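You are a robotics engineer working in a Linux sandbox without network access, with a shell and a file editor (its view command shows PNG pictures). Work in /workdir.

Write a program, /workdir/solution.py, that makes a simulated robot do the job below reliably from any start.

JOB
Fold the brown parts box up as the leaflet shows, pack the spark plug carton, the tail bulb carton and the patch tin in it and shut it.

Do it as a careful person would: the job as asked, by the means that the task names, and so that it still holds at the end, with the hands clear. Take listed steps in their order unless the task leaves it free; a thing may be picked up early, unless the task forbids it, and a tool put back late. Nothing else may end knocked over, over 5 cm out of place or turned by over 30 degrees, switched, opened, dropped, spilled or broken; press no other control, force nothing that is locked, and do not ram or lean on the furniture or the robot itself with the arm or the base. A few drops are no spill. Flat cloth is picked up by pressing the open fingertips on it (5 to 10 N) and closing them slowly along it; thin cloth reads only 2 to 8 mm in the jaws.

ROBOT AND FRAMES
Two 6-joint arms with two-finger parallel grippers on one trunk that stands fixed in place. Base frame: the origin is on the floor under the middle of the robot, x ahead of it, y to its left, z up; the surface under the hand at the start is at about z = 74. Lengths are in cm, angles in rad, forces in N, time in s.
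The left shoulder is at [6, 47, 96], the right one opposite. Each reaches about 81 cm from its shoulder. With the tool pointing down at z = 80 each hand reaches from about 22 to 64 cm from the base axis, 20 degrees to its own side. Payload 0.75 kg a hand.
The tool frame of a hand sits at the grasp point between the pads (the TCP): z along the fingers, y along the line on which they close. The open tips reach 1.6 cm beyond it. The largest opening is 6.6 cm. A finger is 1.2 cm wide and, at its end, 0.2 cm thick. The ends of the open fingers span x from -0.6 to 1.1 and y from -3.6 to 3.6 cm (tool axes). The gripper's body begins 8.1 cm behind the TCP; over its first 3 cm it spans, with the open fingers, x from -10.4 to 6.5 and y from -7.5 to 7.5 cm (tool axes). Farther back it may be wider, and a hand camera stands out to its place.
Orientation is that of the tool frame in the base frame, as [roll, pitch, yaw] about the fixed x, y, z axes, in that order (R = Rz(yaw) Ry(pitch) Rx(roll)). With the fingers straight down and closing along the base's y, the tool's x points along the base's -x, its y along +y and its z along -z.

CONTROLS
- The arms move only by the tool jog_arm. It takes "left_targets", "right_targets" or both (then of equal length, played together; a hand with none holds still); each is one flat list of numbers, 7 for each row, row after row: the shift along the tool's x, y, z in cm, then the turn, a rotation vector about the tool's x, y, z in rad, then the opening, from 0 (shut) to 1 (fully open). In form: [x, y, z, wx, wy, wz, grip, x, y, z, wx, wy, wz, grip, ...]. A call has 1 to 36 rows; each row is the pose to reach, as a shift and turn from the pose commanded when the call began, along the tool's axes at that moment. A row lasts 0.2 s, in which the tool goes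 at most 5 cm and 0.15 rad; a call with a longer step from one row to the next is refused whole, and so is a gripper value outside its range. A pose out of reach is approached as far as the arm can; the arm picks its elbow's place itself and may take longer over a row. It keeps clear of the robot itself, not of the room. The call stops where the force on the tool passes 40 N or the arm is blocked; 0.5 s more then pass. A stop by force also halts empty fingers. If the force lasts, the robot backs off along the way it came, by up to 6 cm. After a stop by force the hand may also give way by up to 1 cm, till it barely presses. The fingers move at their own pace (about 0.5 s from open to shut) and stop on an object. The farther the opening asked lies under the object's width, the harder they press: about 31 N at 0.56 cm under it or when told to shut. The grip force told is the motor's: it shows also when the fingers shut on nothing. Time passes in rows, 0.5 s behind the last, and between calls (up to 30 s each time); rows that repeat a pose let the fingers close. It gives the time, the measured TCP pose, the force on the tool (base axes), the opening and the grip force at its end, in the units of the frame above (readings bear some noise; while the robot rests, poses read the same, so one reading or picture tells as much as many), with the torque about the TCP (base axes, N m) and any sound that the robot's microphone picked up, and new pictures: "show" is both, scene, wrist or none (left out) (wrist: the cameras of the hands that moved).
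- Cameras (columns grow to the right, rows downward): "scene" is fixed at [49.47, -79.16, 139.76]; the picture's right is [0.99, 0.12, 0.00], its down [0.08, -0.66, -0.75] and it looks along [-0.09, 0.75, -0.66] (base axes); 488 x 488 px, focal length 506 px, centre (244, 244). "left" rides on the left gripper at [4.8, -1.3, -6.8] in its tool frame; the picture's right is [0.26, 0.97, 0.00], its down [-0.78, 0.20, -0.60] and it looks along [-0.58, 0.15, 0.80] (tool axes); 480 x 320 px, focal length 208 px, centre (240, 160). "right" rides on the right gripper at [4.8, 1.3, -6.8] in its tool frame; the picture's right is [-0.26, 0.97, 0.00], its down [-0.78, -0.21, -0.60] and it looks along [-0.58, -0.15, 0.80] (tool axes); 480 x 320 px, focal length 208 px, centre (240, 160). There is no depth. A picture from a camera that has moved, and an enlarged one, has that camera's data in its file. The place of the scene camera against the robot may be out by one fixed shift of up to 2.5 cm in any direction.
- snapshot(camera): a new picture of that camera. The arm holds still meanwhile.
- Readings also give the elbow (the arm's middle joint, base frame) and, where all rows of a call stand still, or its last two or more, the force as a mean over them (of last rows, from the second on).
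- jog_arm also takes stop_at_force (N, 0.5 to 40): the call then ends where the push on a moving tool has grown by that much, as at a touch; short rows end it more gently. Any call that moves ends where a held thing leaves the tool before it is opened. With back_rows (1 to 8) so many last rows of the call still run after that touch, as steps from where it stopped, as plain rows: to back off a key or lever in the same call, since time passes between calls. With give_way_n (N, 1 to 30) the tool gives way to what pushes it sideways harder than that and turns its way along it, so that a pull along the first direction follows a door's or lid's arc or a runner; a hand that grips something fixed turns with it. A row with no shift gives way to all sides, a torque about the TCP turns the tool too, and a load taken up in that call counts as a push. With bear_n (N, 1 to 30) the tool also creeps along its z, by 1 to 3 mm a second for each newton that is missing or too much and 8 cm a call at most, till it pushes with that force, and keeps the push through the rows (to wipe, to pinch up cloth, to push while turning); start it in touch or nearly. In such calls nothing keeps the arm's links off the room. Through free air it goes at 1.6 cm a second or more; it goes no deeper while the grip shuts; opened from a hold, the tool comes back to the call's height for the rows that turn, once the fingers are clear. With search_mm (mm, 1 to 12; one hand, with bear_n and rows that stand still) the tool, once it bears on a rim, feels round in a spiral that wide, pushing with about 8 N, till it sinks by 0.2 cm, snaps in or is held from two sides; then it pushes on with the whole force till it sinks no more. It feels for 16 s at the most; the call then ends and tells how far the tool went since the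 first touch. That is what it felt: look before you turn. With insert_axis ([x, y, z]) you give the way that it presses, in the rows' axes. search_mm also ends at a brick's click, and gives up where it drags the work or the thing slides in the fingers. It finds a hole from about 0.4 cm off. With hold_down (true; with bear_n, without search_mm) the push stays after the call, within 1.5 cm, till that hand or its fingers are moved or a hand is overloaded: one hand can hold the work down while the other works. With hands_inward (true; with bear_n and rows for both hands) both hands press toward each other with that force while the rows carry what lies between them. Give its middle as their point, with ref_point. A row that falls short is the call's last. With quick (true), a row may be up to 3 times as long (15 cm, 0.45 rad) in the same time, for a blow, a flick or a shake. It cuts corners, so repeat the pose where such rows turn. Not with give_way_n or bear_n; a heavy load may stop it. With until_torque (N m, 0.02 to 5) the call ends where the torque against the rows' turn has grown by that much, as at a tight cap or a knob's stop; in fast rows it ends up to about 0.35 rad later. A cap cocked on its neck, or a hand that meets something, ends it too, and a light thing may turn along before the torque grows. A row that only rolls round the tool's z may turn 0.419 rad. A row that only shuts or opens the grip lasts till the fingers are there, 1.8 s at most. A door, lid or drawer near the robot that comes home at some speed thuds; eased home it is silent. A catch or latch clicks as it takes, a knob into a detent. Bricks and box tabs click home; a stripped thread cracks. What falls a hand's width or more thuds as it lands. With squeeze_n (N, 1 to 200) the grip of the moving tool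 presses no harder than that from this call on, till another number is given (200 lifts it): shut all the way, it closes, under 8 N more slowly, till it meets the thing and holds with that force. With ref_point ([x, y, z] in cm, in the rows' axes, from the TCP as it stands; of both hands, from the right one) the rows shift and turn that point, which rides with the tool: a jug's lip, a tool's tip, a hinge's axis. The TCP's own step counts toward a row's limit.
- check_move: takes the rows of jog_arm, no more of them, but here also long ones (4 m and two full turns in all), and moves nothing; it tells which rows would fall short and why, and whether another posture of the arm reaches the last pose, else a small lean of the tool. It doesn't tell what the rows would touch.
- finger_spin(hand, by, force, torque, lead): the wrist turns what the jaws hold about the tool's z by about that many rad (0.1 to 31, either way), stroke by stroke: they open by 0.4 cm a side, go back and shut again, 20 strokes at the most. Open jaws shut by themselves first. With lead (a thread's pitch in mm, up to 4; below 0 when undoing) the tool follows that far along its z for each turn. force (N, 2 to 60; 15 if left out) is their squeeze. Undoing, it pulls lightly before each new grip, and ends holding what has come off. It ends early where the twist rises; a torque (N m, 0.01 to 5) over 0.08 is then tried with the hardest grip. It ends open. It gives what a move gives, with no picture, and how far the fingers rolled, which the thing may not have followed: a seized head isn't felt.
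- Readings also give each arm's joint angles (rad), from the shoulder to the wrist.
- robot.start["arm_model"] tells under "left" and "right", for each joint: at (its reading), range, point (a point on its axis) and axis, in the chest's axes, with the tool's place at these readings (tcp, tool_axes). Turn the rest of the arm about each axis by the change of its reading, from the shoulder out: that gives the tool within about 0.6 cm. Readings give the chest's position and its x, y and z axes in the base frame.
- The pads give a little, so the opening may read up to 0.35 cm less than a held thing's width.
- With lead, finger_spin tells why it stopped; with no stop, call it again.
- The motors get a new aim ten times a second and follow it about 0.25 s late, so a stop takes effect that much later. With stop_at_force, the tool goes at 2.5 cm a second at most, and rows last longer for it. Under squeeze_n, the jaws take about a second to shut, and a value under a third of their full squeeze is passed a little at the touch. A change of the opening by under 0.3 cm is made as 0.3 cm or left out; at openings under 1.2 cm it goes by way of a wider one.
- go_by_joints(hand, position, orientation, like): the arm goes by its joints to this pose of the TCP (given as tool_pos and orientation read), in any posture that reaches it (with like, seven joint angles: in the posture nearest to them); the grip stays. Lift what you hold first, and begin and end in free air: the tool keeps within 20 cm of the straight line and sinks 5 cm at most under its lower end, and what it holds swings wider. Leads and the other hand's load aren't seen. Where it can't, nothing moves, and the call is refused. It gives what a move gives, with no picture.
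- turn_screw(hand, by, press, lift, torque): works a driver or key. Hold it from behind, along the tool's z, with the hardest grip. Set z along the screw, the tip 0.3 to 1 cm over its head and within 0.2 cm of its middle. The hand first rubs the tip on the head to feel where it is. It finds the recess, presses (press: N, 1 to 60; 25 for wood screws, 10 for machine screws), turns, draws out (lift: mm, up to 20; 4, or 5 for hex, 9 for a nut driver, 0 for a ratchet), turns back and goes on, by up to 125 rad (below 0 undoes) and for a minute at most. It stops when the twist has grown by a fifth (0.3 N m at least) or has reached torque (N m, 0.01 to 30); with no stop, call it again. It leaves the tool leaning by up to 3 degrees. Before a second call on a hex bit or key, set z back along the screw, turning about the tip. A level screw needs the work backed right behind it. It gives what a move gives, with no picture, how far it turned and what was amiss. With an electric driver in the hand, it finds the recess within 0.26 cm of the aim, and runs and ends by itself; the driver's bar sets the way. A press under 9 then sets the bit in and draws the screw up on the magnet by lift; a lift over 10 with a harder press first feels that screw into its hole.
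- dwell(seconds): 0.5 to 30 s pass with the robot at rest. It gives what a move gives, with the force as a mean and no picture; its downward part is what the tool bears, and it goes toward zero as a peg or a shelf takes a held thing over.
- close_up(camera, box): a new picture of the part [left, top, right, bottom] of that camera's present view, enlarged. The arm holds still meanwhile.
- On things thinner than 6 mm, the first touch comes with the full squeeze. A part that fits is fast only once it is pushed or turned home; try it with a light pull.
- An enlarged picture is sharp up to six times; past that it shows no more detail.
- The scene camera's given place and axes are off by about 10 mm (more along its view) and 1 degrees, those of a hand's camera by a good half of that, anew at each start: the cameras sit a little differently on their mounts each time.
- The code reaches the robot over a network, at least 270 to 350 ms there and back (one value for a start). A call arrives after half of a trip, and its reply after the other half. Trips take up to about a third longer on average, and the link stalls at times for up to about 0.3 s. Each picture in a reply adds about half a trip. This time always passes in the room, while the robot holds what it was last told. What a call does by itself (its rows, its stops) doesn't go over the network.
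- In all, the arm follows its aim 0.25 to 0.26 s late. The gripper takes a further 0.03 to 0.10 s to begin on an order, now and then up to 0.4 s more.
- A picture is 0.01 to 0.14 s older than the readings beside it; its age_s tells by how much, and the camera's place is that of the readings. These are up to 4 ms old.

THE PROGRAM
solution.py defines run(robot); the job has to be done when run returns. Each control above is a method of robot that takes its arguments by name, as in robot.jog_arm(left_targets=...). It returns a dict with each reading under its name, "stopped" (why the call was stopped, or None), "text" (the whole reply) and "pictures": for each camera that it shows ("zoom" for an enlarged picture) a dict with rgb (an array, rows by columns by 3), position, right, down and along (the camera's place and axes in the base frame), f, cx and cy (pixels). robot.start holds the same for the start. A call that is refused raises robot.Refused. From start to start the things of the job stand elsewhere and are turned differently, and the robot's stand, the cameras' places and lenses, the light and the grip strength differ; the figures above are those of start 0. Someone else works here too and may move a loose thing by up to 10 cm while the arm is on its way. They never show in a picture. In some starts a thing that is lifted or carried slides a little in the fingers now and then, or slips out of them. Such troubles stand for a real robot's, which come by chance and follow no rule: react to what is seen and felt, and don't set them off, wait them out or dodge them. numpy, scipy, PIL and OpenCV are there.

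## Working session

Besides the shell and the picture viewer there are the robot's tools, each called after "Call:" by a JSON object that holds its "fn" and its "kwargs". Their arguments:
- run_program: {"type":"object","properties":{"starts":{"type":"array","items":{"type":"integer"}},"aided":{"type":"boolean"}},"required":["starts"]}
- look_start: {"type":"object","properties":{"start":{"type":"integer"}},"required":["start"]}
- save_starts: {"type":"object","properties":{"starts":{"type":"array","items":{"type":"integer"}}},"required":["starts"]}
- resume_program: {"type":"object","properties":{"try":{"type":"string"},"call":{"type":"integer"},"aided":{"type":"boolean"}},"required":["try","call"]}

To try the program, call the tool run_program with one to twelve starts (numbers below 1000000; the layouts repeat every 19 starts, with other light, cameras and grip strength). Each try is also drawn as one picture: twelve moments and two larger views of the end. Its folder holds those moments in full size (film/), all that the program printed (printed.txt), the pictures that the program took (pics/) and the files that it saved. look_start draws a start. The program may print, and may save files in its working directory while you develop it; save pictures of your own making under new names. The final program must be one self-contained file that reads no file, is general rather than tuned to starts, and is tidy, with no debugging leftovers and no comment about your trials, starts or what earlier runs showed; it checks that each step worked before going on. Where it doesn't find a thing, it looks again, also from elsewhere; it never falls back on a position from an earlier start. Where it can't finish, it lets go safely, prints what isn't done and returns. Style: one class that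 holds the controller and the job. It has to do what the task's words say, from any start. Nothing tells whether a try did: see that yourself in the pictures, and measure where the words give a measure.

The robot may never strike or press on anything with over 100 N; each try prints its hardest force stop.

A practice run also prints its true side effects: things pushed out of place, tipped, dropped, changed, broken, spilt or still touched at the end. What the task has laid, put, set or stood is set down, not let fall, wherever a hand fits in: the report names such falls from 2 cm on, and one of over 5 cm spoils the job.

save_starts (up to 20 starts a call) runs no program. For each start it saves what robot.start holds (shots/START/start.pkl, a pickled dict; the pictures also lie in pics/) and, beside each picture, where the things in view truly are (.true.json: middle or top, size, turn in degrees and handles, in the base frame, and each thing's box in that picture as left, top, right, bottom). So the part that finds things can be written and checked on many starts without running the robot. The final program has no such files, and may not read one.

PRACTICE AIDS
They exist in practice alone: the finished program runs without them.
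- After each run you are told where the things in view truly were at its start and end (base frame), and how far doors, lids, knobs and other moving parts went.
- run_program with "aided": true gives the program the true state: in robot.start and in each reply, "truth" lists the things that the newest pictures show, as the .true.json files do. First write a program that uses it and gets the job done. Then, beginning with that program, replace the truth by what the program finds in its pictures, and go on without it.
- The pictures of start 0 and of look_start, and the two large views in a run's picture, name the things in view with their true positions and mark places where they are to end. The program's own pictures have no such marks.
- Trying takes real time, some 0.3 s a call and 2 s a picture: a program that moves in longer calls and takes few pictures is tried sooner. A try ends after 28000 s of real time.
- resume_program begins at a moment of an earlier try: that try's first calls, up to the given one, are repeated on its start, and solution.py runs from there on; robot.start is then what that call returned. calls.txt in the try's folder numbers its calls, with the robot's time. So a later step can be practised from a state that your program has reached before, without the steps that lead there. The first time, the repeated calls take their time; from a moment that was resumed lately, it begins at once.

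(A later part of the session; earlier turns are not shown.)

```bash
cd /workdir; for s in 0 1 2 3 4 5 6 7 8 9 10 12; do echo "--- $s"; awk '/== +fold_sides/,/== +fold_front/' runs/080_start$s/log.txt | grep -E "look|STOPPED|WITHDRAW|==" | sed -E 's/pose \[[^]]*\] //; s/err \[[^]]*\] //' | cut -c1-150; done
```

```text
--- 0
 67 ==  fold_sides t=135
 83 look () moved 4.3 share 0.99 [-191, -196, 234] 
 95 look () moved 2.0 share 0.98 [251] 
108 look () moved 0.9 share 0.97 [211] 
112 look ('near side',) moved 0.0 share 0.97 [338] 
126 look ('near side',) moved 0.2 share 0.98 [380] ns=20/20
132 STOPPED stopped in row 15 (left hand): the held thing left the tool; the comma [[-1.2, 1.2, 4.4], [1.0, -0.1, 0.2]]
138 look ('near side',) moved 0.6 share 0.97 [328] ns=29/29
149 look ('near side',) moved 0.4 share 0.98 [330] ns=41/41
160 look ('near side',) moved 0.3 share 0.98 [330] ns=56/56
171 look ('near side',) moved 0.1 share 0.98 [358] ns=82/82
181 look ('near side',) moved 0.5 share 0.98 [368] ns=85/85 nfe=0/-9 nbe=-9/-9
194 look () moved 1.0 share 0.96 [257] ns=84/84 nfe=-0/-9 nbe=-9/-9
198 look ('far side',) moved 0.3 share 0.99 [372] ns=84/84 nfe=-10/-9 nbe=-9/-9
210 look ('far side',) moved 0.3 share 0.99 [364] ns=84/84 nfe=-10/-9 nbe=-9/-9
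221 look ('far side',) moved 0.2 share 0.99 [371] ns=84/84 nfe=-10/-9 nbe=-9/-9
233 look ('far side',) moved 0.4 share 0.99 [360] ns=84/84 nfe=-10/-9 nbe=-9/-9 fs=13/12
244 look ('far side',) moved 0.8 share 0.99 [294] ns=84/84 nfe=-10/-9 nbe=-9/-9 fs=27/27
255 look ('far side',) moved 0.7 share 0.98 [276] ns=85/84 nfe=-10/-9 nbe=-8/-9 fs=39/39
266 look ('far side',) moved 0.3 share 0.99 [257] ns=85/84 nfe=-9/-9 nbe=-9/-9 fs=80/79
272 STOPPED stopped in row 21 (left hand): the held thing left the tool; the comma [[0.8, 0.8, 5.0], [0.7, 0.6, 0.6]]
278 look ('far side',) moved 0.0 share 0.98 [272] ns=85/84 nfe=-9/-9 nbe=-8/-9 fs=84/84 ffe=-4/-2
278 ==  fold_ears t=624
291 look () moved 1.3 share 0.96 [152] ns=84/84 nfe=-9/-9 nbe=-9/-9 fs=84/84 ffe=-4/-2
296 look ('near front ear',) moved 0.1 share 0.99 [202] ns=84/84 nfe=112/-9 nbe=-9/-9 fs=86/84 ffe=-4/-2
305 look ('far front ear',) moved 0.2 share 0.93 [249] ns=85/84 nfe=112/-9 nbe=-9/-9 fs=85/84 ffe=-4/-2
319 look ('near back ear',) moved 0.2 share 0.98 [172] ns=84/84 nfe=112/-9 nbe=-9/-9 fs=86/84 ffe=88/87
330 look ('far back ear',) moved 0.2 share 0.97 [237] ns=85/85 nfe=112/-9 nbe=87/88 fs=85/84 ffe=88/87 fbe=-3/-2
340 ==  fold_front t=775
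--- 1
 65 ==  fold_sides t=136
 79 look () moved 3.5 share 0.99 [-107, 224, 224] 
 93 look () moved 1.7 share 0.98 [243] 
105 look () moved 0.9 share 0.98 [277] 
109 look ('near side',) moved 0.1 share 0.99 [302] 
122 look ('near side',) moved 0.1 share 0.99 [326] ns=11/13
131 look ('near side',) moved 0.6 share 0.99 [290] ns=26/27
140 look ('near side',) moved 0.2 share 1.00 [300] ns=41/40
151 look ('near side',) moved 0.3 share 0.99 [308] ns=74/74
160 look ('near side',) moved 0.2 share 0.99 [358] ns=84/84 nfe=-7/-6 nbe=-6/-6
172 look () moved 1.7 share 0.98 [265] ns=85/84 nfe=-6/-6 nbe=-6/-6
176 look ('far side',) moved 0.1 share 0.99 [277] ns=84/84 nfe=-5/-6 nbe=-6/-6 fs=4/0
189 look ('far side',) moved 0.4 share 0.98 [341] ns=84/84 nfe=-5/-6 nbe=-6/-6 fs=16/16
194 STOPPED stopped in row 15 (left hand): the held thing left the tool; the comma [[0.2, 0.8, 0.7], [-0.4, -0.4, 0.1]]
200 look ('far side',) moved 0.9 share 0.97 [251] ns=85/83 nfe=-5/-6 nbe=-6/-6 fs=25/28
210 look ('far side',) moved 1.2 share 0.95 [250] ns=84/83 nfe=-5/-6 nbe=-6/-6 fs=35/35
221 look ('far side',) moved 0.3 share 0.98 [231] ns=84/83 nfe=-5/-6 nbe=-5/-6 fs=52/52
231 look ('far side',) moved 0.5 share 0.97 [229] ns=84/83 nfe=-4/-6 nbe=-5/-6 fs=82/81
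240 look ('far side',) moved 0.5 share 0.97 [223] ns=84/83 nfe=-4/-6 nbe=-6/-6 fs=87/86 ffe=0/-9 fbe=-9/-9
240 ==  fold_ears t=557
253 look () moved 1.6 share 1.00 [238] ns=83/83 nfe=-4/-6 nbe=-5/-6 fs=87/85 ffe=-8/-9 fbe=-8/-9
258 look ('near front ear',) moved 0.1 share 1.00 [246] ns=84/83 nfe=104/-6 nbe=-6/-6 fs=87/85 ffe=-9/-9 fbe=-9/-9
267 look ('far front ear',) moved 0.1 share 0.90 [262] ns=84/83 nfe=104/-6 nbe=-6/-6 fs=86/85 ffe=-9/-9 fbe=-8/-9
284 look ('near back ear',) moved 0.2 share 0.99 [225] ns=84/83 nfe=104/-6 nbe=-6/-6 fs=87/86 ffe=85/87 fbe=-9/-9
294 look ('far back ear',) moved 0.2 share 0.91 [334] ns=85/84 nfe=104/-6 nbe=88/87 fs=87/86 ffe=86/87 fbe=-9/-9
304 ==  fold_front t=715
--- 2
 65 ==  fold_sides t=143
 78 look () moved 2.2 share 0.99 [225] 
 91 look () moved 0.3 share 0.99 [230] 
 95 look ('near side',) moved 0.1 share 0.99 [307] 
105 look ('near side',) moved 0.2 share 0.98 [308] 
114 look ('near side',) moved 0.1 share 0.99 [307] ns=12/12
123 look ('near side',) moved 0.4 share 1.00 [304] ns=26/25
134 look ('near side',) moved 0.5 share 0.99 [299] ns=37/37
144 look ('near side',) moved 0.2 share 1.00 [269] ns=55/54
150 STOPPED stopped in row 21 (right hand): the held thing left the tool; the comm [[-0.1, -0.3, -0.1], [-0.3, -2.1, 9.5]]
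156 look ('near side',) moved 1.7 share 1.00 [279] ns=71/69
177 look () moved 0.2 share 1.00 [217] ns=71/84 nfe=-6/-8 nbe=-6/-8
181 look ('near side',) moved 0.0 share 1.00 [345] ns=84/84 nfe=-8/-8 nbe=-8/-8
193 look () moved 1.8 share 0.99 [270] ns=85/84 nfe=-8/-8 nbe=-8/-8
204 look () moved 0.8 share 1.00 [234] ns=85/84 nfe=-8/-8 nbe=-8/-8
208 look ('far side',) moved 0.2 share 0.99 [350] ns=83/84 nfe=-8/-8 nbe=-8/-8
222 look ('far side',) moved 0.5 share 0.99 [360] ns=81/84 nfe=-8/-8 nbe=-8/-8 fs=20/20
232 look ('far side',) moved 0.2 share 0.99 [374] ns=81/84 nfe=-8/-8 nbe=-8/-8 fs=37/37
243 look ('far side',) moved 0.3 share 0.99 [333] ns=80/84 nfe=-8/-8 nbe=-7/-8 fs=56/55
254 look ('far side',) moved 0.4 share 1.00 [343] ns=81/84 nfe=-8/-8 nbe=-8/-8 fs=80/79
265 look ('far side',) moved 0.1 share 1.00 [353] ns=81/84 nfe=-8/-8 nbe=-7/-8 fs=86/85 ffe=-7/-7 fbe=-7/-7
265 ==  fold_ears t=624
275 look () moved 2.5 share 0.99 [254] ns=81/84 nfe=-8/-8 nbe=-8/-8 fs=85/85 ffe=-7/-7 fbe=-7/-7
288 look () moved 0.4 share 1.00 [266] ns=81/84 nfe=-8/-8 nbe=-8/-8 fs=85/85 ffe=-8/-7 fbe=-7/-7
293 look ('near front ear',) moved 0.0 share 1.00 [240] ns=82/84 nfe=-8/-8 nbe=-8/-8 fs=84/85 ffe=-8/-7 fbe=-7/-7
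303 look ('far front ear',) moved 0.1 share 0.92 [252] ns=83/85 nfe=88/88 nbe=-7/-8 fs=85/85 ffe=-8/-7 fbe=-8/-7
317 look ('near back ear',) moved 0.3 share 0.97 [253] ns=84/85 nfe=88/88 nbe=-8/-8 fs=86/85 ffe=88/87 fbe=-8/-7
327 look ('far back ear',) moved 0.2 share 1.00 [270] ns=85/85 nfe=88/88 nbe=88/88 fs=86/85 ffe=88/87 fbe=-9/-7
337 ==  fold_front t=815
--- 3
 77 ==  fold_sides t=169
 89 look () moved 0.7 share 0.99 [178] 
 93 look ('near side',) moved 0.1 share 1.00 [308] 
102 look ('near side',) moved 0.3 share 0.99 [300] ns=22/21
113 look ('near side',) moved 0.5 share 0.99 [297] ns=33/32
129 look () moved 0.8 share 0.99 [174] ns=47/48
133 look ('near side',) moved 0.1 share 1.00 [302] ns=49/48
137 STOPPED stopped in row 21 (left hand): the held thing left the tool; the comma [[-1.8, 2.1, 5.4], [0.8, -0.3, 0.2]]
143 look ('near side',) moved 0.7 share 0.97 [345] ns=76/76
153 look ('near side',) moved 0.2 share 0.94 [373] ns=79/84 nfe=-6/-7 nbe=2/-7
164 look ('near side',) moved 0.0 share 0.95 [318] ns=86/88 nfe=-16/-16 nbe=1/-16
177 look () moved 0.9 share 0.99 [216] ns=85/88 nfe=-13/-16 nbe=3/-16
181 look ('far side',) moved 0.2 share 0.97 [312] ns=88/88 nfe=-16/-16 nbe=5/-16
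195 look ('far side',) moved 0.3 share 0.97 [335] ns=88/88 nfe=-16/-16 nbe=5/-16 fs=13/12
200 STOPPED stopped in row 15 (left hand): the held thing left the tool; the comma [[-0.7, 0.6, 4.1], [0.1, 0.2, 0.3]]
206 look ('far side',) moved 0.8 share 0.97 [330] ns=88/87 nfe=-16/-16 nbe=6/-16 fs=22/22
217 look ('far side',) moved 0.5 share 0.97 [300] ns=88/87 nfe=-16/-16 nbe=7/-16 fs=34/34
226 look ('far side',) moved 0.2 share 0.96 [284] ns=88/87 nfe=-16/-16 nbe=7/-16 fs=54/53
232 STOPPED stopped in row 21 (left hand): the held thing left the tool; the comma [[0.2, 0.4, 4.0], [0.7, -0.2, 0.5]]
238 look ('far side',) moved 1.1 share 0.97 [266] ns=88/87 nfe=-16/-16 nbe=7/-16 fs=70/69
249 look ('far side',) moved 0.3 share 0.96 [313] ns=88/87 nfe=-16/-16 nbe=7/-16 fs=84/83 ffe=-3/-2
249 ==  fold_ears t=604
260 look () moved 1.7 share 0.99 [197] ns=88/87 nfe=-16/-16 nbe=7/-16 fs=85/83 ffe=-3/-2
271 look () moved 0.4 share 0.95 [174] ns=87/87 nfe=-16/-16 nbe=7/-16 fs=85/83
276 look ('near front ear',) moved 0.0 share 0.99 [213] ns=88/87 nfe=5/-16 nbe=7/-16 fs=84/83
286 look ('far front ear',) moved 0.3 share 0.94 [238] ns=90/88 nfe=88/88 nbe=7/-16 fs=84/83 ffe=-3/-2
301 look ('near back ear',) moved 0.1 share 0.90 [151] ns=89/88 nfe=88/88 nbe=-15/-16 fs=85/84 ffe=88/87 fbe=-3/-3
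311 look ('far back ear',) moved 0.2 share 0.95 [279] ns=90/89 nfe=88/88 nbe=88/88 fs=84/84 ffe=88/87
320 ==  fold_front t=787
--- 4
 87 ==  fold_sides t=178
104 look () moved 4.4 share 0.99 [-136, -128, 189] 
117 look () moved 2.3 share 0.99 [199] 
130 look () moved 1.4 share 0.99 [194] 
134 look ('near side',) moved 0.1 share 1.00 [256] 
144 look ('near side',) moved 0.2 share 0.99 [252] ns=22/21
155 look ('near side',) moved 0.6 share 0.99 [248] ns=33/33
166 look ('near side',) moved 0.2 share 1.00 [255] ns=50/49
171 STOPPED stopped in row 20 (left hand): the held thing left the tool; the comma [[-1.9, 1.8, 5.3], [-0.1, -0.2, 0.0]]
177 look ('near side',) moved 1.9 share 1.00 [253] ns=68/68
196 look () moved 1.6 share 0.93 [215] ns=78/84 nfe=-6/-10 nbe=1/-10
200 look ('near side',) moved 0.2 share 1.00 [321] ns=84/84 nfe=-10/-10 nbe=-9/-10
212 look () moved 2.6 share 0.98 [274] ns=85/84 nfe=-9/-10 nbe=-9/-10
226 look () moved 0.9 share 0.98 [194] ns=85/84 nfe=-9/-10 nbe=-9/-10
230 look ('far side',) moved 0.1 share 0.98 [267] ns=84/84 nfe=-10/-10 nbe=-9/-10
246 look ('far side',) moved 0.3 share 0.99 [292] ns=84/84 nfe=-10/-10 nbe=-8/-10 fs=22/20
257 look ('far side',) moved 0.7 share 0.99 [256] ns=84/84 nfe=-10/-10 nbe=-9/-10 fs=32/31
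267 look ('far side',) moved 0.2 share 0.99 [262] ns=84/84 nfe=-9/-10 nbe=-9/-10 fs=53/52
273 STOPPED stopped in row 20 (left hand): the held thing left the tool; the comma [[1.3, 0.4, 4.2], [0.7, 0.8, -0.5]]
279 look ('far side',) moved 2.5 share 1.00 [280] ns=83/84 nfe=-9/-10 nbe=-8/-10 fs=71/69
293 look () moved 0.3 share 0.98 [163] ns=84/84 nfe=-9/-10 nbe=-9/-10 fs=71/69
297 look ('far side',) moved 0.1 share 1.00 [248] ns=84/84 nfe=-10/-10 nbe=-9/-10 fs=71/69
308 look ('far side',) moved 0.2 share 0.99 [283] ns=83/84 nfe=-10/-10 nbe=-9/-10 fs=87/85 ffe=-10/-11 fbe=-10/-11
308 ==  fold_ears t=676
322 look () moved 2.6 share 0.99 [166] ns=84/84 nfe=-10/-10 nbe=-8/-10 fs=86/85 ffe=-10/-11 fbe=-10/-11
336 look () moved 0.4 share 0.98 [185] ns=84/84 nfe=-10/-10 nbe=-8/-10 fs=86/85 ffe=-10/-11 fbe=-10/-11
342 look ('near front ear',) moved 0.0 share 1.00 [241] ns=84/84 nfe=104/-10 nbe=-8/-10 fs=86/85 ffe=-11/-11 fbe=-10/-11
351 look ('far front ear',) moved 0.0 share 0.90 [259] ns=84/84 nfe=104/-10 nbe=-9/-10 fs=86/85 ffe=-11/-11 fbe=-10/-11
365 look ('near back ear',) moved 0.2 share 0.96 [183] ns=84/84 nfe=104/-10 nbe=-9/-10 fs=89/85 ffe=87/87 fbe=-10/-11
376 look ('far back ear',) moved 0.0 share 0.91 [265] ns=86/85 nfe=104/-10 nbe=88/88 fs=86/85 ffe=87/87 fbe=-10/-11
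387 ==  fold_front t=862
--- 5
 78 ==  fold_sides t=160
 93 look () moved 3.5 share 0.98 [65, 178, 178] 
105 look () moved 1.8 share 0.98 [237] 
119 look () moved 0.8 share 0.98 [267] 
123 look ('near side',) moved 0.1 share 0.99 [320] 
133 look ('near side',) moved 0.1 share 0.99 [280] ns=13/16
144 look ('near side',) moved 0.6 share 0.98 [286] ns=28/28
153 look ('near side',) moved 0.2 share 0.99 [300] ns=40/39
163 look ('near side',) moved 0.1 share 0.99 [306] ns=57/56
174 look ('near side',) moved 0.1 share 0.98 [333] ns=81/81
185 look ('near side',) moved 0.1 share 0.99 [376] ns=85/86 nfe=-11/-11 nbe=-9/-11
197 look () moved 1.5 share 0.96 [244] ns=87/86 nfe=-11/-11 nbe=-10/-11
201 look ('far side',) moved 0.1 share 0.98 [286] ns=87/86 nfe=-10/-11 nbe=-10/-11 fs=4/0
217 look ('far side',) moved 0.2 share 0.98 [288] ns=87/86 nfe=-11/-11 nbe=-10/-11 fs=5/2
232 look ('far side',) moved 0.5 share 0.99 [322] ns=86/86 nfe=-11/-11 nbe=-10/-11 fs=20/20
236 STOPPED stopped in row 15 (left hand): the held thing left the tool; the comma [[0.0, 0.1, 0.0], [0.6, 0.3, -0.5]]
239 STOPPED stopped in row 15 (left hand): the force on the tool passed its limit  [[1.7, -1.1, 7.5], [0.2, -0.1, -0.1]]
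239 WITHDRAW ns=86 nfe=-11 nbe=-11? fs=27 box(38.1,11.0,182)t0
243 look () moved 1.2 share 0.99 [205] ns=86/86 nfe=-11/-11 nbe=-10/-11 fs=26/27
256 look () moved 0.9 share 0.97 [261] ns=86/86 nfe=-11/-11 nbe=-9/-11 fs=27/27
260 look ('near side',) moved 0.1 share 1.00 [404] ns=85/86 nfe=-12/-11 nbe=-9/-11 fs=26/27
271 look () moved 1.3 share 0.98 [217] ns=87/86 nfe=-10/-11 nbe=-10/-11 fs=28/27
275 look ('far side',) moved 0.1 share 0.99 [280] ns=86/86 nfe=-11/-11 nbe=-10/-11 fs=26/27
285 look ('far side',) moved 0.4 share 0.99 [270] ns=86/86 nfe=-11/-11 nbe=-10/-11 fs=41/40
291 STOPPED stopped in row 20 (left hand): the held thing left the tool; the comma [[0.6, -1.4, 4.3], [-0.1, 0.4, 0.1]]
297 look ('far side',) moved 1.8 share 0.99 [249] ns=86/85 nfe=-11/-11 nbe=-10/-11 fs=69/68
308 look ('far side',) moved 0.2 share 0.99 [240] ns=86/85 nfe=-10/-11 nbe=-10/-11 fs=83/82
308 ==  fold_ears t=682
319 look () moved 1.3 share 0.99 [200] ns=86/85 nfe=-10/-11 nbe=-10/-11 fs=83/81
326 look ('near front ear',) moved 0.1 share 1.00 [201] ns=86/85 nfe=-40/-11 nbe=-10/-11 fs=83/81
330 STOPPED stopped in row 3 (left hand): the force on the tool passed its limit a [[-0.4, 1.6, 6.2], [-1.7, -2.3, 5.4]]
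330 WITHDRAW back=-4 lid=3 ns=91 nfe=-12 nbe=-11 fs=81? box(37.6,1.2,180)t1
338 look () moved 0.2 share 0.89 [172] ns=87/86 nfe=-39/-8 nbe=-10/-11 fs=83/81
345 look ('near front ear',) moved 0.3 share 0.97 [190] ns=86/86 nfe=-40/-8 nbe=-10/-11 fs=84/81
350 STOPPED stopped in row 3 (left hand): the force on the tool passed its limit a [[0.1, -0.1, 6.3], [-0.8, -1.4, 6.0]]
350 WITHDRAW back=-5 lid=4 ns=98 nfe=-8 nbe=-11 fs=81? box(37.6,1.2,179)t1
358 look () moved 0.3 share 0.89 [166] ns=87/86 nfe=-39/-9 nbe=-10/-11 fs=83/81
365 look ('near front ear',) moved 0.3 share 0.97 [193] ns=87/86 nfe=-40/-9 nbe=-10/-11 fs=84/81
370 STOPPED stopped in row 3 (left hand): the force on the tool passed its limit a [[-0.5, 1.7, 6.1], [-1.7, -1.5, 5.7]]
370 WITHDRAW back=-4 lid=3 ns=94 nfe=-7 nbe=-11 fs=81? box(37.6,1.2,179)t1
--- 6
 92 ==  fold_sides t=192
109 look () moved 5.1 share 1.00 [-173, -155, 228] 
122 look () moved 3.4 share 1.00 [232] 
135 look () moved 2.6 share 1.00 [233] 
148 look () moved 2.1 share 0.99 [231] 
152 look ('near side',) moved 0.2 share 0.98 [289] 
172 look () moved 1.6 share 0.81 [173] ns=-0/10
176 look ('near side',) moved 0.3 share 0.99 [305] ns=10/10
185 look ('near side',) moved 0.4 share 0.99 [273] ns=25/25
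204 look () moved 1.2 share 0.99 [230] ns=39/38
208 look ('near side',) moved 0.3 share 0.99 [263] ns=39/38
218 look ('near side',) moved 0.1 share 1.00 [259] ns=57/56
229 look ('near side',) moved 1.1 share 1.00 [303] ns=74/73
251 look () moved 0.8 share 0.95 [204] ns=76/87 nfe=-10/-15 nbe=1/-15
255 look ('near side',) moved 0.3 share 0.94 [288] ns=83/87 nfe=-10/-15 nbe=-0/-15
269 look () moved 1.7 share 0.96 [257] ns=87/86 nfe=-14/-15 nbe=0/-15
< truncated lines 208-211 >
...tool; the comma [[1.1, -0.1, -0.5], [-0.3, -0.2, 0.1]]
312 look ('far side',) moved 0.8 share 0.97 [338] ns=85/86 nfe=-15/-15 nbe=0/-15 fs=30/28
322 look ('far side',) moved 0.4 share 0.96 [296] ns=85/86 nfe=-15/-15 nbe=0/-15 fs=43/41
331 look ('far side',) moved 0.3 share 0.97 [290] ns=85/86 nfe=-15/-15 nbe=0/-15 fs=79/77
335 STOPPED stopped in row 21 (left hand): the held thing left the tool; the comma [[0.8, 0.2, 4.6], [-0.9, 0.5, -0.2]]
341 look ('far side',) moved 0.2 share 0.96 [303] ns=85/86 nfe=-15/-15 nbe=0/-15 fs=86/84 ffe=-3/-3
341 ==  fold_ears t=777
355 look () moved 2.0 share 0.94 [199] ns=85/86 nfe=-15/-15 nbe=1/-15 fs=86/84 ffe=-3/-3 fbe=-3/-3
367 look () moved 0.7 share 0.95 [211] ns=85/86 nfe=-15/-15 nbe=0/-15 fs=86/84 ffe=-3/-3 fbe=-3/-3
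372 look ('near front ear',) moved 0.0 share 0.96 [220] ns=85/86 nfe=-15/-15 nbe=0/-15 fs=86/84 ffe=0/-3
383 look ('far front ear',) moved 0.1 share 0.87 [242] ns=87/87 nfe=88/89 nbe=-0/-15 fs=86/84 ffe=-4/-3
397 look ('near back ear',) moved 0.3 share 0.87 [210] ns=87/87 nfe=88/89 nbe=-15/-15 fs=86/84 ffe=88/88
407 look ('far back ear',) moved 0.1 share 0.92 [218] ns=89/88 nfe=88/89 nbe=88/88 fs=86/84 ffe=88/88
417 ==  fold_front t=972
--- 7
 76 ==  fold_sides t=154
 88 look () moved 2.8 share 0.98 [215] 
 99 look () moved 1.3 share 0.99 [275] 
113 look () moved 1.1 share 0.99 [269] 
126 look () moved 0.6 share 1.00 [272] 
130 look ('near side',) moved 0.1 share 0.99 [310] 
140 look ('near side',) moved 0.1 share 0.99 [292] ns=19/22
149 look ('near side',) moved 0.2 share 0.99 [289] ns=35/35
158 look ('near side',) moved 0.1 share 1.00 [292] ns=48/48
169 look ('near side',) moved 2.1 share 0.99 [295] ns=70/69
183 look () moved 0.3 share 1.00 [243] ns=69/69
187 look ('near side',) moved 0.1 share 1.00 [295] ns=70/69
197 look ('near side',) moved 0.1 share 0.99 [308] ns=83/83 nfe=-4/-4 nbe=-5/-4
211 look () moved 1.0 share 0.99 [284] ns=84/83 nfe=-4/-4 nbe=-5/-4
215 look ('far side',) moved 0.2 share 0.99 [213] ns=83/83 nfe=-4/-4 nbe=-5/-4
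230 look ('far side',) moved 0.1 share 0.98 [210] ns=83/83 nfe=-4/-4 nbe=-5/-4 fs=5/2
243 look ('far side',) moved 0.6 share 0.98 [245] ns=83/83 nfe=-4/-4 nbe=-5/-4 fs=20/22
254 look ('far side',) moved 0.3 share 0.99 [196] ns=84/83 nfe=-4/-4 nbe=-5/-4 fs=36/37
263 look ('far side',) moved 0.1 share 0.99 [187] ns=84/83 nfe=-4/-4 nbe=-5/-4 fs=53/53
274 look ('far side',) moved 0.3 share 1.00 [162] ns=84/83 nfe=-4/-4 nbe=-5/-4 fs=79/78
285 look ('far side',) moved 0.1 share 0.96 [161] ns=83/83 nfe=-4/-4 nbe=-5/-4 fs=87/86 ffe=-11/-10 fbe=0/-10
285 ==  fold_ears t=651
296 look () moved 1.4 share 0.98 [202] ns=83/83 nfe=-4/-4 nbe=-6/-4 fs=87/86 ffe=-10/-10 fbe=-1/-10
302 look ('near front ear',) moved 0.1 share 0.98 [216] ns=83/83 nfe=-4/-4 nbe=-6/-4 fs=87/86 ffe=-10/-10 fbe=-7/-10
311 look ('far front ear',) moved 0.1 share 0.89 [209] ns=84/84 nfe=88/87 nbe=-6/-4 fs=87/86 ffe=-10/-10 fbe=-11/-10
324 look ('near back ear',) moved 0.2 share 0.92 [199] ns=84/84 nfe=88/87 nbe=-40/-4 fs=87/86 ffe=86/87 fbe=-10/-10
327 STOPPED stopped in row 3 (right hand): the force on the tool passed its limit  [[-1.1, 2.2, 4.3], [-0.8, -0.4, 5.1]]
327 WITHDRAW front=-5 top=2 inner=2 ns=85 nfe=87 nbe=-5 fs=86 ffe=87 fbe=-10? box(37.6,1.3,179)t1
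335 look () moved 0.7 share 0.89 [206] ns=83/83 nfe=88/87 nbe=-40/-3 fs=88/86 ffe=86/87 fbe=-10/-10
346 look ('near back ear',) moved 0.1 share 0.93 [209] ns=84/83 nfe=88/87 nbe=-40/-3 fs=87/86 ffe=86/87 fbe=-10/-10
349 STOPPED stopped in row 3 (right hand): the force on the tool passed its limit  [[-0.7, 1.8, 3.1], [0.4, -1.8, 7.2]]
349 WITHDRAW front=-6 top=2 inner=2 back=2 ns=88 nfe=87 fs=86 ffe=87 fbe=-10? box(37.7,0.9,181)t2
357 look () moved 0.6 share 0.89 [217] ns=85/84 nfe=88/87 nbe=-39/-3 fs=87/86 ffe=86/87 fbe=-10/-10
370 look ('near back ear',) moved 0.1 share 0.95 [224] ns=85/84 nfe=88/87 nbe=-20/-3 fs=87/86 ffe=87/87 fbe=-10/-10
381 look ('far back ear',) moved 0.1 share 0.95 [227] ns=85/84 nfe=88/87 nbe=88/88 fs=87/86 ffe=87/87 fbe=-11/-10
391 ==  fold_front t=937
--- 8
 76 ==  fold_sides t=157
 90 look () moved 2.9 share 0.98 [260] 
101 look () moved 0.5 share 1.00 [237] 
105 look ('near side',) moved 0.2 share 1.00 [372] 
116 look ('near side',) moved 0.3 share 1.00 [358] ns=10/11
125 look ('near side',) moved 0.3 share 1.00 [329] ns=26/26
136 look ('near side',) moved 0.2 share 0.99 [334] ns=37/37
146 look ('near side',) moved 0.1 share 1.00 [340] ns=55/55
156 look ('near side',) moved 0.2 share 1.00 [371] ns=81/81
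165 look ('near side',) moved 0.2 share 0.99 [379] ns=87/87 nfe=0/-12 nbe=-11/-12
177 look () moved 0.7 share 0.96 [270] ns=86/86 nfe=-10/-12 nbe=-11/-12
181 look ('far side',) moved 0.3 share 0.98 [321] ns=88/86 nfe=-12/-12 nbe=-11/-12
192 look ('far side',) moved 0.5 share 0.99 [319] ns=87/86 nfe=-12/-12 nbe=-11/-12 fs=18/20
201 look ('far side',) moved 0.2 share 0.98 [309] ns=88/86 nfe=-11/-12 nbe=-11/-12 fs=34/35
211 look ('far side',) moved 0.1 share 0.98 [306] ns=88/86 nfe=-11/-12 nbe=-11/-12 fs=51/51
222 look ('far side',) moved 0.2 share 0.99 [295] ns=88/86 nfe=-11/-12 nbe=-11/-12 fs=78/78
232 look ('far side',) moved 0.3 share 0.99 [323] ns=88/86 nfe=-11/-12 nbe=-11/-12 fs=86/86 ffe=0/-11 fbe=-10/-11
232 ==  fold_ears t=545
245 look () moved 1.6 share 0.94 [180] ns=87/86 nfe=-11/-12 nbe=-11/-12 fs=86/86 ffe=-1/-11 fbe=-9/-11
257 look () moved 0.6 share 0.96 [201] ns=87/86 nfe=-12/-12 nbe=-11/-12 fs=86/86 ffe=-10/-11 fbe=-9/-11
263 look ('near front ear',) moved 0.0 share 0.95 [219] ns=87/86 nfe=-12/-12 nbe=-11/-12 fs=86/86 ffe=-10/-11 fbe=-10/-11
273 look ('far front ear',) moved 0.2 share 0.96 [275] ns=88/87 nfe=88/88 nbe=-11/-12 fs=86/86 ffe=-11/-11 fbe=-10/-11
287 look ('near back ear',) moved 0.1 share 0.93 [206] ns=88/87 nfe=88/88 nbe=-19/-12 fs=87/86 ffe=87/87 fbe=-10/-11
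297 look ('far back ear',) moved 0.1 share 0.92 [277] ns=88/87 nfe=88/88 nbe=88/88 fs=87/86 ffe=87/87 fbe=-10/-11
307 ==  fold_front t=738
--- 9
 66 ==  fold_sides t=138
 77 look () moved 1.4 share 0.99 [244] 
 90 look () moved 1.0 share 1.00 [259] 
 94 look ('near side',) moved 0.1 share 1.00 [323] 
105 look ('near side',) moved 0.2 share 0.99 [324] ns=4/5
117 look ('near side',) moved 0.4 share 1.00 [309] ns=19/21
135 look () moved 0.6 share 0.99 [250] ns=34/34
139 look ('near side',) moved 0.1 share 0.99 [301] ns=35/34
148 look ('near side',) moved 0.1 share 1.00 [309] ns=52/51
157 look ('near side',) moved 1.9 share 1.00 [314] ns=68/67
168 look ('near side',) moved 0.3 share 0.99 [340] ns=82/81 nfe=-6/-6 nbe=-6/-6
180 look () moved 1.3 share 0.99 [264] ns=82/81 nfe=-5/-6 nbe=-7/-6
184 look ('far side',) moved 0.1 share 0.99 [285] ns=82/81 nfe=-6/-6 nbe=-7/-6
195 look ('far side',) moved 0.2 share 0.99 [289] ns=82/81 nfe=-6/-6 nbe=-8/-6 fs=11/11
200 STOPPED stopped in row 15 (left hand): the held thing left the tool; the comma [[0.8, 0.0, 4.3], [0.1, 1.0, 0.2]]
206 look ('far side',) moved 0.7 share 0.99 [276] ns=82/80 nfe=-6/-6 nbe=-6/-6 fs=22/23
217 look ('far side',) moved 0.4 share 0.99 [250] ns=82/80 nfe=-6/-6 nbe=-7/-6 fs=37/35
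226 look ('far side',) moved 0.1 share 0.99 [244] ns=81/80 nfe=-6/-6 nbe=-7/-6 fs=56/54
236 look ('far side',) moved 0.3 share 1.00 [232] ns=82/80 nfe=-6/-6 nbe=-7/-6 fs=81/80
247 look ('far side',) moved 0.3 share 0.94 [234] ns=81/80 nfe=-6/-6 nbe=-6/-6 fs=87/85 ffe=-7/-7 fbe=0/-7
247 ==  fold_ears t=588
258 look () moved 1.5 share 0.99 [247] ns=81/80 nfe=-6/-6 nbe=-6/-6 fs=86/85 ffe=-7/-7 fbe=0/-7
263 look ('near front ear',) moved 0.0 share 1.00 [244] ns=81/80 nfe=-6/-6 nbe=-7/-6 fs=86/85 ffe=-7/-7 fbe=0/-7
273 look ('far front ear',) moved 0.3 share 0.99 [236] ns=83/81 nfe=88/88 nbe=-10/-6 fs=86/85 ffe=-7/-7 fbe=0/-7
289 look ('near back ear',) moved 0.2 share 0.96 [178] ns=82/81 nfe=88/88 nbe=-4/-6 fs=87/85 ffe=88/88 fbe=0/-7
299 look ('far back ear',) moved 0.2 share 1.00 [233] ns=82/82 nfe=88/88 nbe=88/88 fs=86/85 ffe=88/88 fbe=-9/-7
309 ==  fold_front t=753
--- 10
 81 ==  fold_sides t=172
 95 look () moved 1.7 share 0.99 [240] 
108 look () moved 0.8 share 1.00 [253] 
112 look ('near side',) moved 0.0 share 0.99 [341] 
123 look ('near side',) moved 0.3 share 1.00 [339] 
135 look ('near side',) moved 0.5 share 0.99 [335] ns=19/20
144 look ('near side',) moved 0.2 share 0.99 [334] ns=33/33
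155 look ('near side',) moved 0.1 share 1.00 [338] ns=51/51
161 STOPPED stopped in row 21 (right hand): the held thing left the tool; the comm [[0.0, 0.1, -0.6], [-4.4, -2.9, 5.1]]
167 look ('near side',) moved 1.7 share 1.00 [367] ns=73/73
187 look () moved 0.6 share 0.98 [254] ns=79/87 nfe=-12/-18 nbe=0/-18
191 look ('near side',) moved 0.1 share 1.00 [385] ns=87/87 nfe=-19/-18 nbe=-17/-18
202 look () moved 1.6 share 1.00 [249] ns=89/87 nfe=-19/-18 nbe=-17/-18
206 look ('far side',) moved 0.1 share 0.99 [342] ns=87/87 nfe=-18/-18 nbe=-17/-18
218 look ('far side',) moved 0.6 share 0.99 [358] ns=87/87 nfe=-18/-18 nbe=-16/-18 fs=16/17
223 STOPPED stopped in row 15 (right hand): the held thing left the tool; the comm [[1.8, -0.9, -0.4], [-0.2, -0.7, 0.2]]
229 look ('far side',) moved 1.0 share 0.99 [329] ns=88/87 nfe=-17/-18 nbe=-16/-18 fs=25/28
239 look ('far side',) moved 0.3 share 0.99 [326] ns=87/87 nfe=-17/-18 nbe=-16/-18 fs=42/42
243 STOPPED stopped in row 21 (right hand): the held thing left the tool; the comm [[1.1, -0.6, -0.5], [2.2, 0.6, 3.9]]
249 look ('far side',) moved 0.4 share 1.00 [304] ns=88/86 nfe=-17/-18 nbe=-16/-18 fs=75/75
258 look ('far side',) moved 0.1 share 0.99 [316] ns=87/86 nfe=-17/-18 nbe=-16/-18 fs=85/85 ffe=0/-9 fbe=-8/-8
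258 ==  fold_ears t=616
271 look () moved 1.5 share 0.90 [185] ns=87/86 nfe=-17/-18 nbe=-16/-18 fs=85/84 ffe=-1/-8 fbe=-8/-8
278 look ('near front ear',) moved 0.0 share 0.95 [217] ns=87/86 nfe=-19/-18 nbe=-16/-18 fs=85/84 ffe=-7/-8 fbe=-7/-8
289 look ('far front ear',) moved 0.2 share 0.96 [261] ns=88/88 nfe=88/88 nbe=-16/-18 fs=85/84 ffe=-7/-8 fbe=-7/-8
303 look ('near back ear',) moved 0.2 share 0.99 [204] ns=87/88 nfe=87/88 nbe=-16/-18 fs=86/85 ffe=88/88 fbe=-8/-8
313 look ('far back ear',) moved 0.1 share 0.98 [243] ns=88/88 nfe=87/88 nbe=88/88 fs=86/85 ffe=88/88 fbe=-8/-8
324 ==  fold_front t=796
--- 12
 80 ==  fold_sides t=172
 94 look () moved 1.1 share 0.99 [207] 
106 look () moved 0.8 share 0.99 [221] 
110 look ('near side',) moved 0.2 share 0.98 [312] 
125 look ('near side',) moved 0.3 share 0.99 [313] ns=21/22
134 look ('near side',) moved 0.3 share 0.98 [296] ns=34/34
144 look ('near side',) moved 0.1 share 0.99 [304] ns=51/51
155 look ('near side',) moved 0.0 share 1.00 [391] ns=79/80
165 look ('near side',) moved 0.3 share 0.92 [301] ns=69/88 nfe=0/-15 nbe=1/-15
176 look ('near side',) moved 0.1 share 0.92 [324] ns=68/88 nfe=0/-17 nbe=1/-17
187 look ('near side',) moved 0.2 share 0.92 [313] ns=68/89 nfe=0/-20 nbe=1/-20
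198 look ('near side',) moved 0.0 share 0.91 [258] ns=69/90 nfe=0/-24 nbe=1/-24
208 look ('near side',) moved 0.1 share 0.91 [293] ns=69/91 nfe=0/-27 nbe=1/-27
217 look ('near side',) moved 0.1 share 0.92 [300] ns=68/91 nfe=0/-27 nbe=2/-27
226 look ('near side',) moved 0.2 share 0.91 [310] ns=68/91 nfe=0/-28 nbe=1/-27
232 WITHDRAW ns=92 nfe=-30 nbe=-30 box(45.9,7.3,178)t0
236 look () moved 0.2 share 0.91 [269] ns=68/92 nfe=4/-30 nbe=1/-30
239 look ('near side',) moved 0.1 share 0.92 [295] ns=69/92 nfe=4/-30 nbe=1/-30
248 look ('near side',) moved 0.1 share 0.92 [314] ns=68/92 nfe=4/-30 nbe=1/-30
259 look ('near side',) moved 0.2 share 0.92 [316] ns=68/92 nfe=4/-30 nbe=1/-30
270 look ('near side',) moved 0.3 share 0.91 [313] ns=68/92 nfe=4/-32 nbe=1/-31
276 STOPPED stopped in row 21 (right hand): the held thing left the tool; the comm [[0.5, 0.3, -0.5], [1.4, -0.3, 6.0]]
282 look ('near side',) moved 0.5 share 0.89 [288] ns=68/92 nfe=4/-32 nbe=2/-31
301 look () moved 0.5 share 0.91 [221] ns=68/92 nfe=5/-32 nbe=2/-31
305 look ('near side',) moved 0.2 share 0.91 [310] ns=68/92 nfe=5/-32 nbe=1/-31
314 look ('near side',) moved 0.1 share 0.91 [313] ns=68/93 nfe=5/-35 nbe=1/-35
320 STOPPED stopped in row 21 (right hand): the held thing left the tool; the comm [[1.7, -0.6, 0.1], [1.0, -0.1, 6.9]]
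326 look ('near side',) moved 0.2 share 0.89 [307] ns=68/93 nfe=5/-35 nbe=1/-35
331 STOPPED stopped in row 21 (right hand): the held thing left the tool; the comm [[-0.1, -0.8, -0.4], [1.3, -0.4, 6.6]]
332 STOPPED stopped in row 1 (right hand): the held thing left the tool; the comma [[-0.8, -0.6, -0.3], [1.8, -0.4, 6.6]]
335 STOPPED stopped in row 6 (right hand): the force on the tool passed its limit  [[0.1, -1.3, 0.2], [-2.6, -2.7, 8.3]]
335 WITHDRAW ns=112 nfe=-35 nbe=-35 box(45.4,6.8,179)t0
339 look () moved 1.1 share 0.91 [245] ns=68/93 nfe=5/-35 nbe=2/-35
342 look ('near side',) moved 0.1 share 0.91 [308] ns=68/93 nfe=5/-35 nbe=2/-35
352 look ('near side',) moved 0.1 share 0.91 [294] ns=69/93 nfe=5/-35 nbe=1/-35
358 STOPPED stopped in row 21 (right hand): the held thing left the tool; the comm [[-0.7, -0.1, 0.9], [0.7, 0.0, 6.8]]
364 look ('near side',) moved 0.2 share 0.91 [293] ns=69/93 nfe=5/-35 nbe=1/-35
369 STOPPED stopped in row 21 (right hand): the held thing left the tool; the comm [[-0.5, -0.3, -0.1], [2.2, 0.4, 6.4]]
375 look ('near side',) moved 0.1 share 0.91 [315] ns=69/93 nfe=5/-36 nbe=1/-35
380 STOPPED stopped in row 21 (right hand): the held thing left the tool; the comm [[0.4, -0.7, -0.3], [2.2, 0.4, 6.4]]
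386 look ('near side',) moved 0.1 share 0.90 [297] ns=69/93 nfe=5/-36 nbe=1/-36
396 look ('near side',) moved 0.2 share 0.94 [300] ns=88/93 nfe=5/-35 nbe=0/-35
408 look () moved 2.6 share 0.89 [194] ns=90/93 nfe=5/-35 nbe=0/-35
420 look () moved 0.5 share 0.94 [168] ns=90/93 nfe=5/-35 nbe=0/-35
424 look ('far side',) moved 0.1 share 0.97 [280] ns=91/93 nfe=5/-35 nbe=0/-35
439 look ('far side',) moved 0.6 share 0.97 [306] ns=91/93 nfe=5/-35 nbe=0/-35 fs=12/12
450 look ('far side',) moved 0.8 share 0.96 [297] ns=92/93 nfe=5/-35 nbe=0/-35 fs=28/27
460 look ('far side',) moved 0.5 share 0.96 [264] ns=93/93 nfe=5/-35 nbe=-0/-35 fs=40/40
469 look ('far side',) moved 0.3 share 0.96 [242] ns=93/93 nfe=5/-35 nbe=-0/-35 fs=79/78
479 look ('far side',) moved 0.3 share 0.96 [258] ns=94/92 nfe=5/-35 nbe=-0/-35 fs=84/83
479 ==  fold_ears t=1234
491 look () moved 1.4 share 0.94 [136] ns=95/92 nfe=5/-35 nbe=-0/-35 fs=85/83
496 look ('near front ear',) moved 0.1 share 0.98 [205] ns=94/92 nfe=-36/-35 nbe=-0/-35 fs=85/83
501 WITHDRAW ns=92 nfe=-36 nbe=-35 fs=83? box(37.2,1.5,180)t0
509 look () moved 0.2 share 0.99 [220] ns=92/92 nfe=-36/-36 nbe=0/-35 fs=84/83
515 look ('near front ear',) moved 0.2 share 0.99 [235] ns=92/92 nfe=-36/-36 nbe=1/-35 fs=84/83
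520 WITHDRAW ns=91 nfe=-37 nbe=-35 fs=83? box(37.1,1.6,180)t0
528 look () moved 0.2 share 0.99 [221] ns=91/90 nfe=-36/-36 nbe=0/-35 fs=84/83
534 look ('near front ear',) moved 0.3 share 0.99 [247] ns=90/90 nfe=-36/-36 nbe=0/-35 fs=84/83
538 WITHDRAW ns=90 nfe=-36 nbe=-35 fs=83? box(37.0,1.5,180)t0
```

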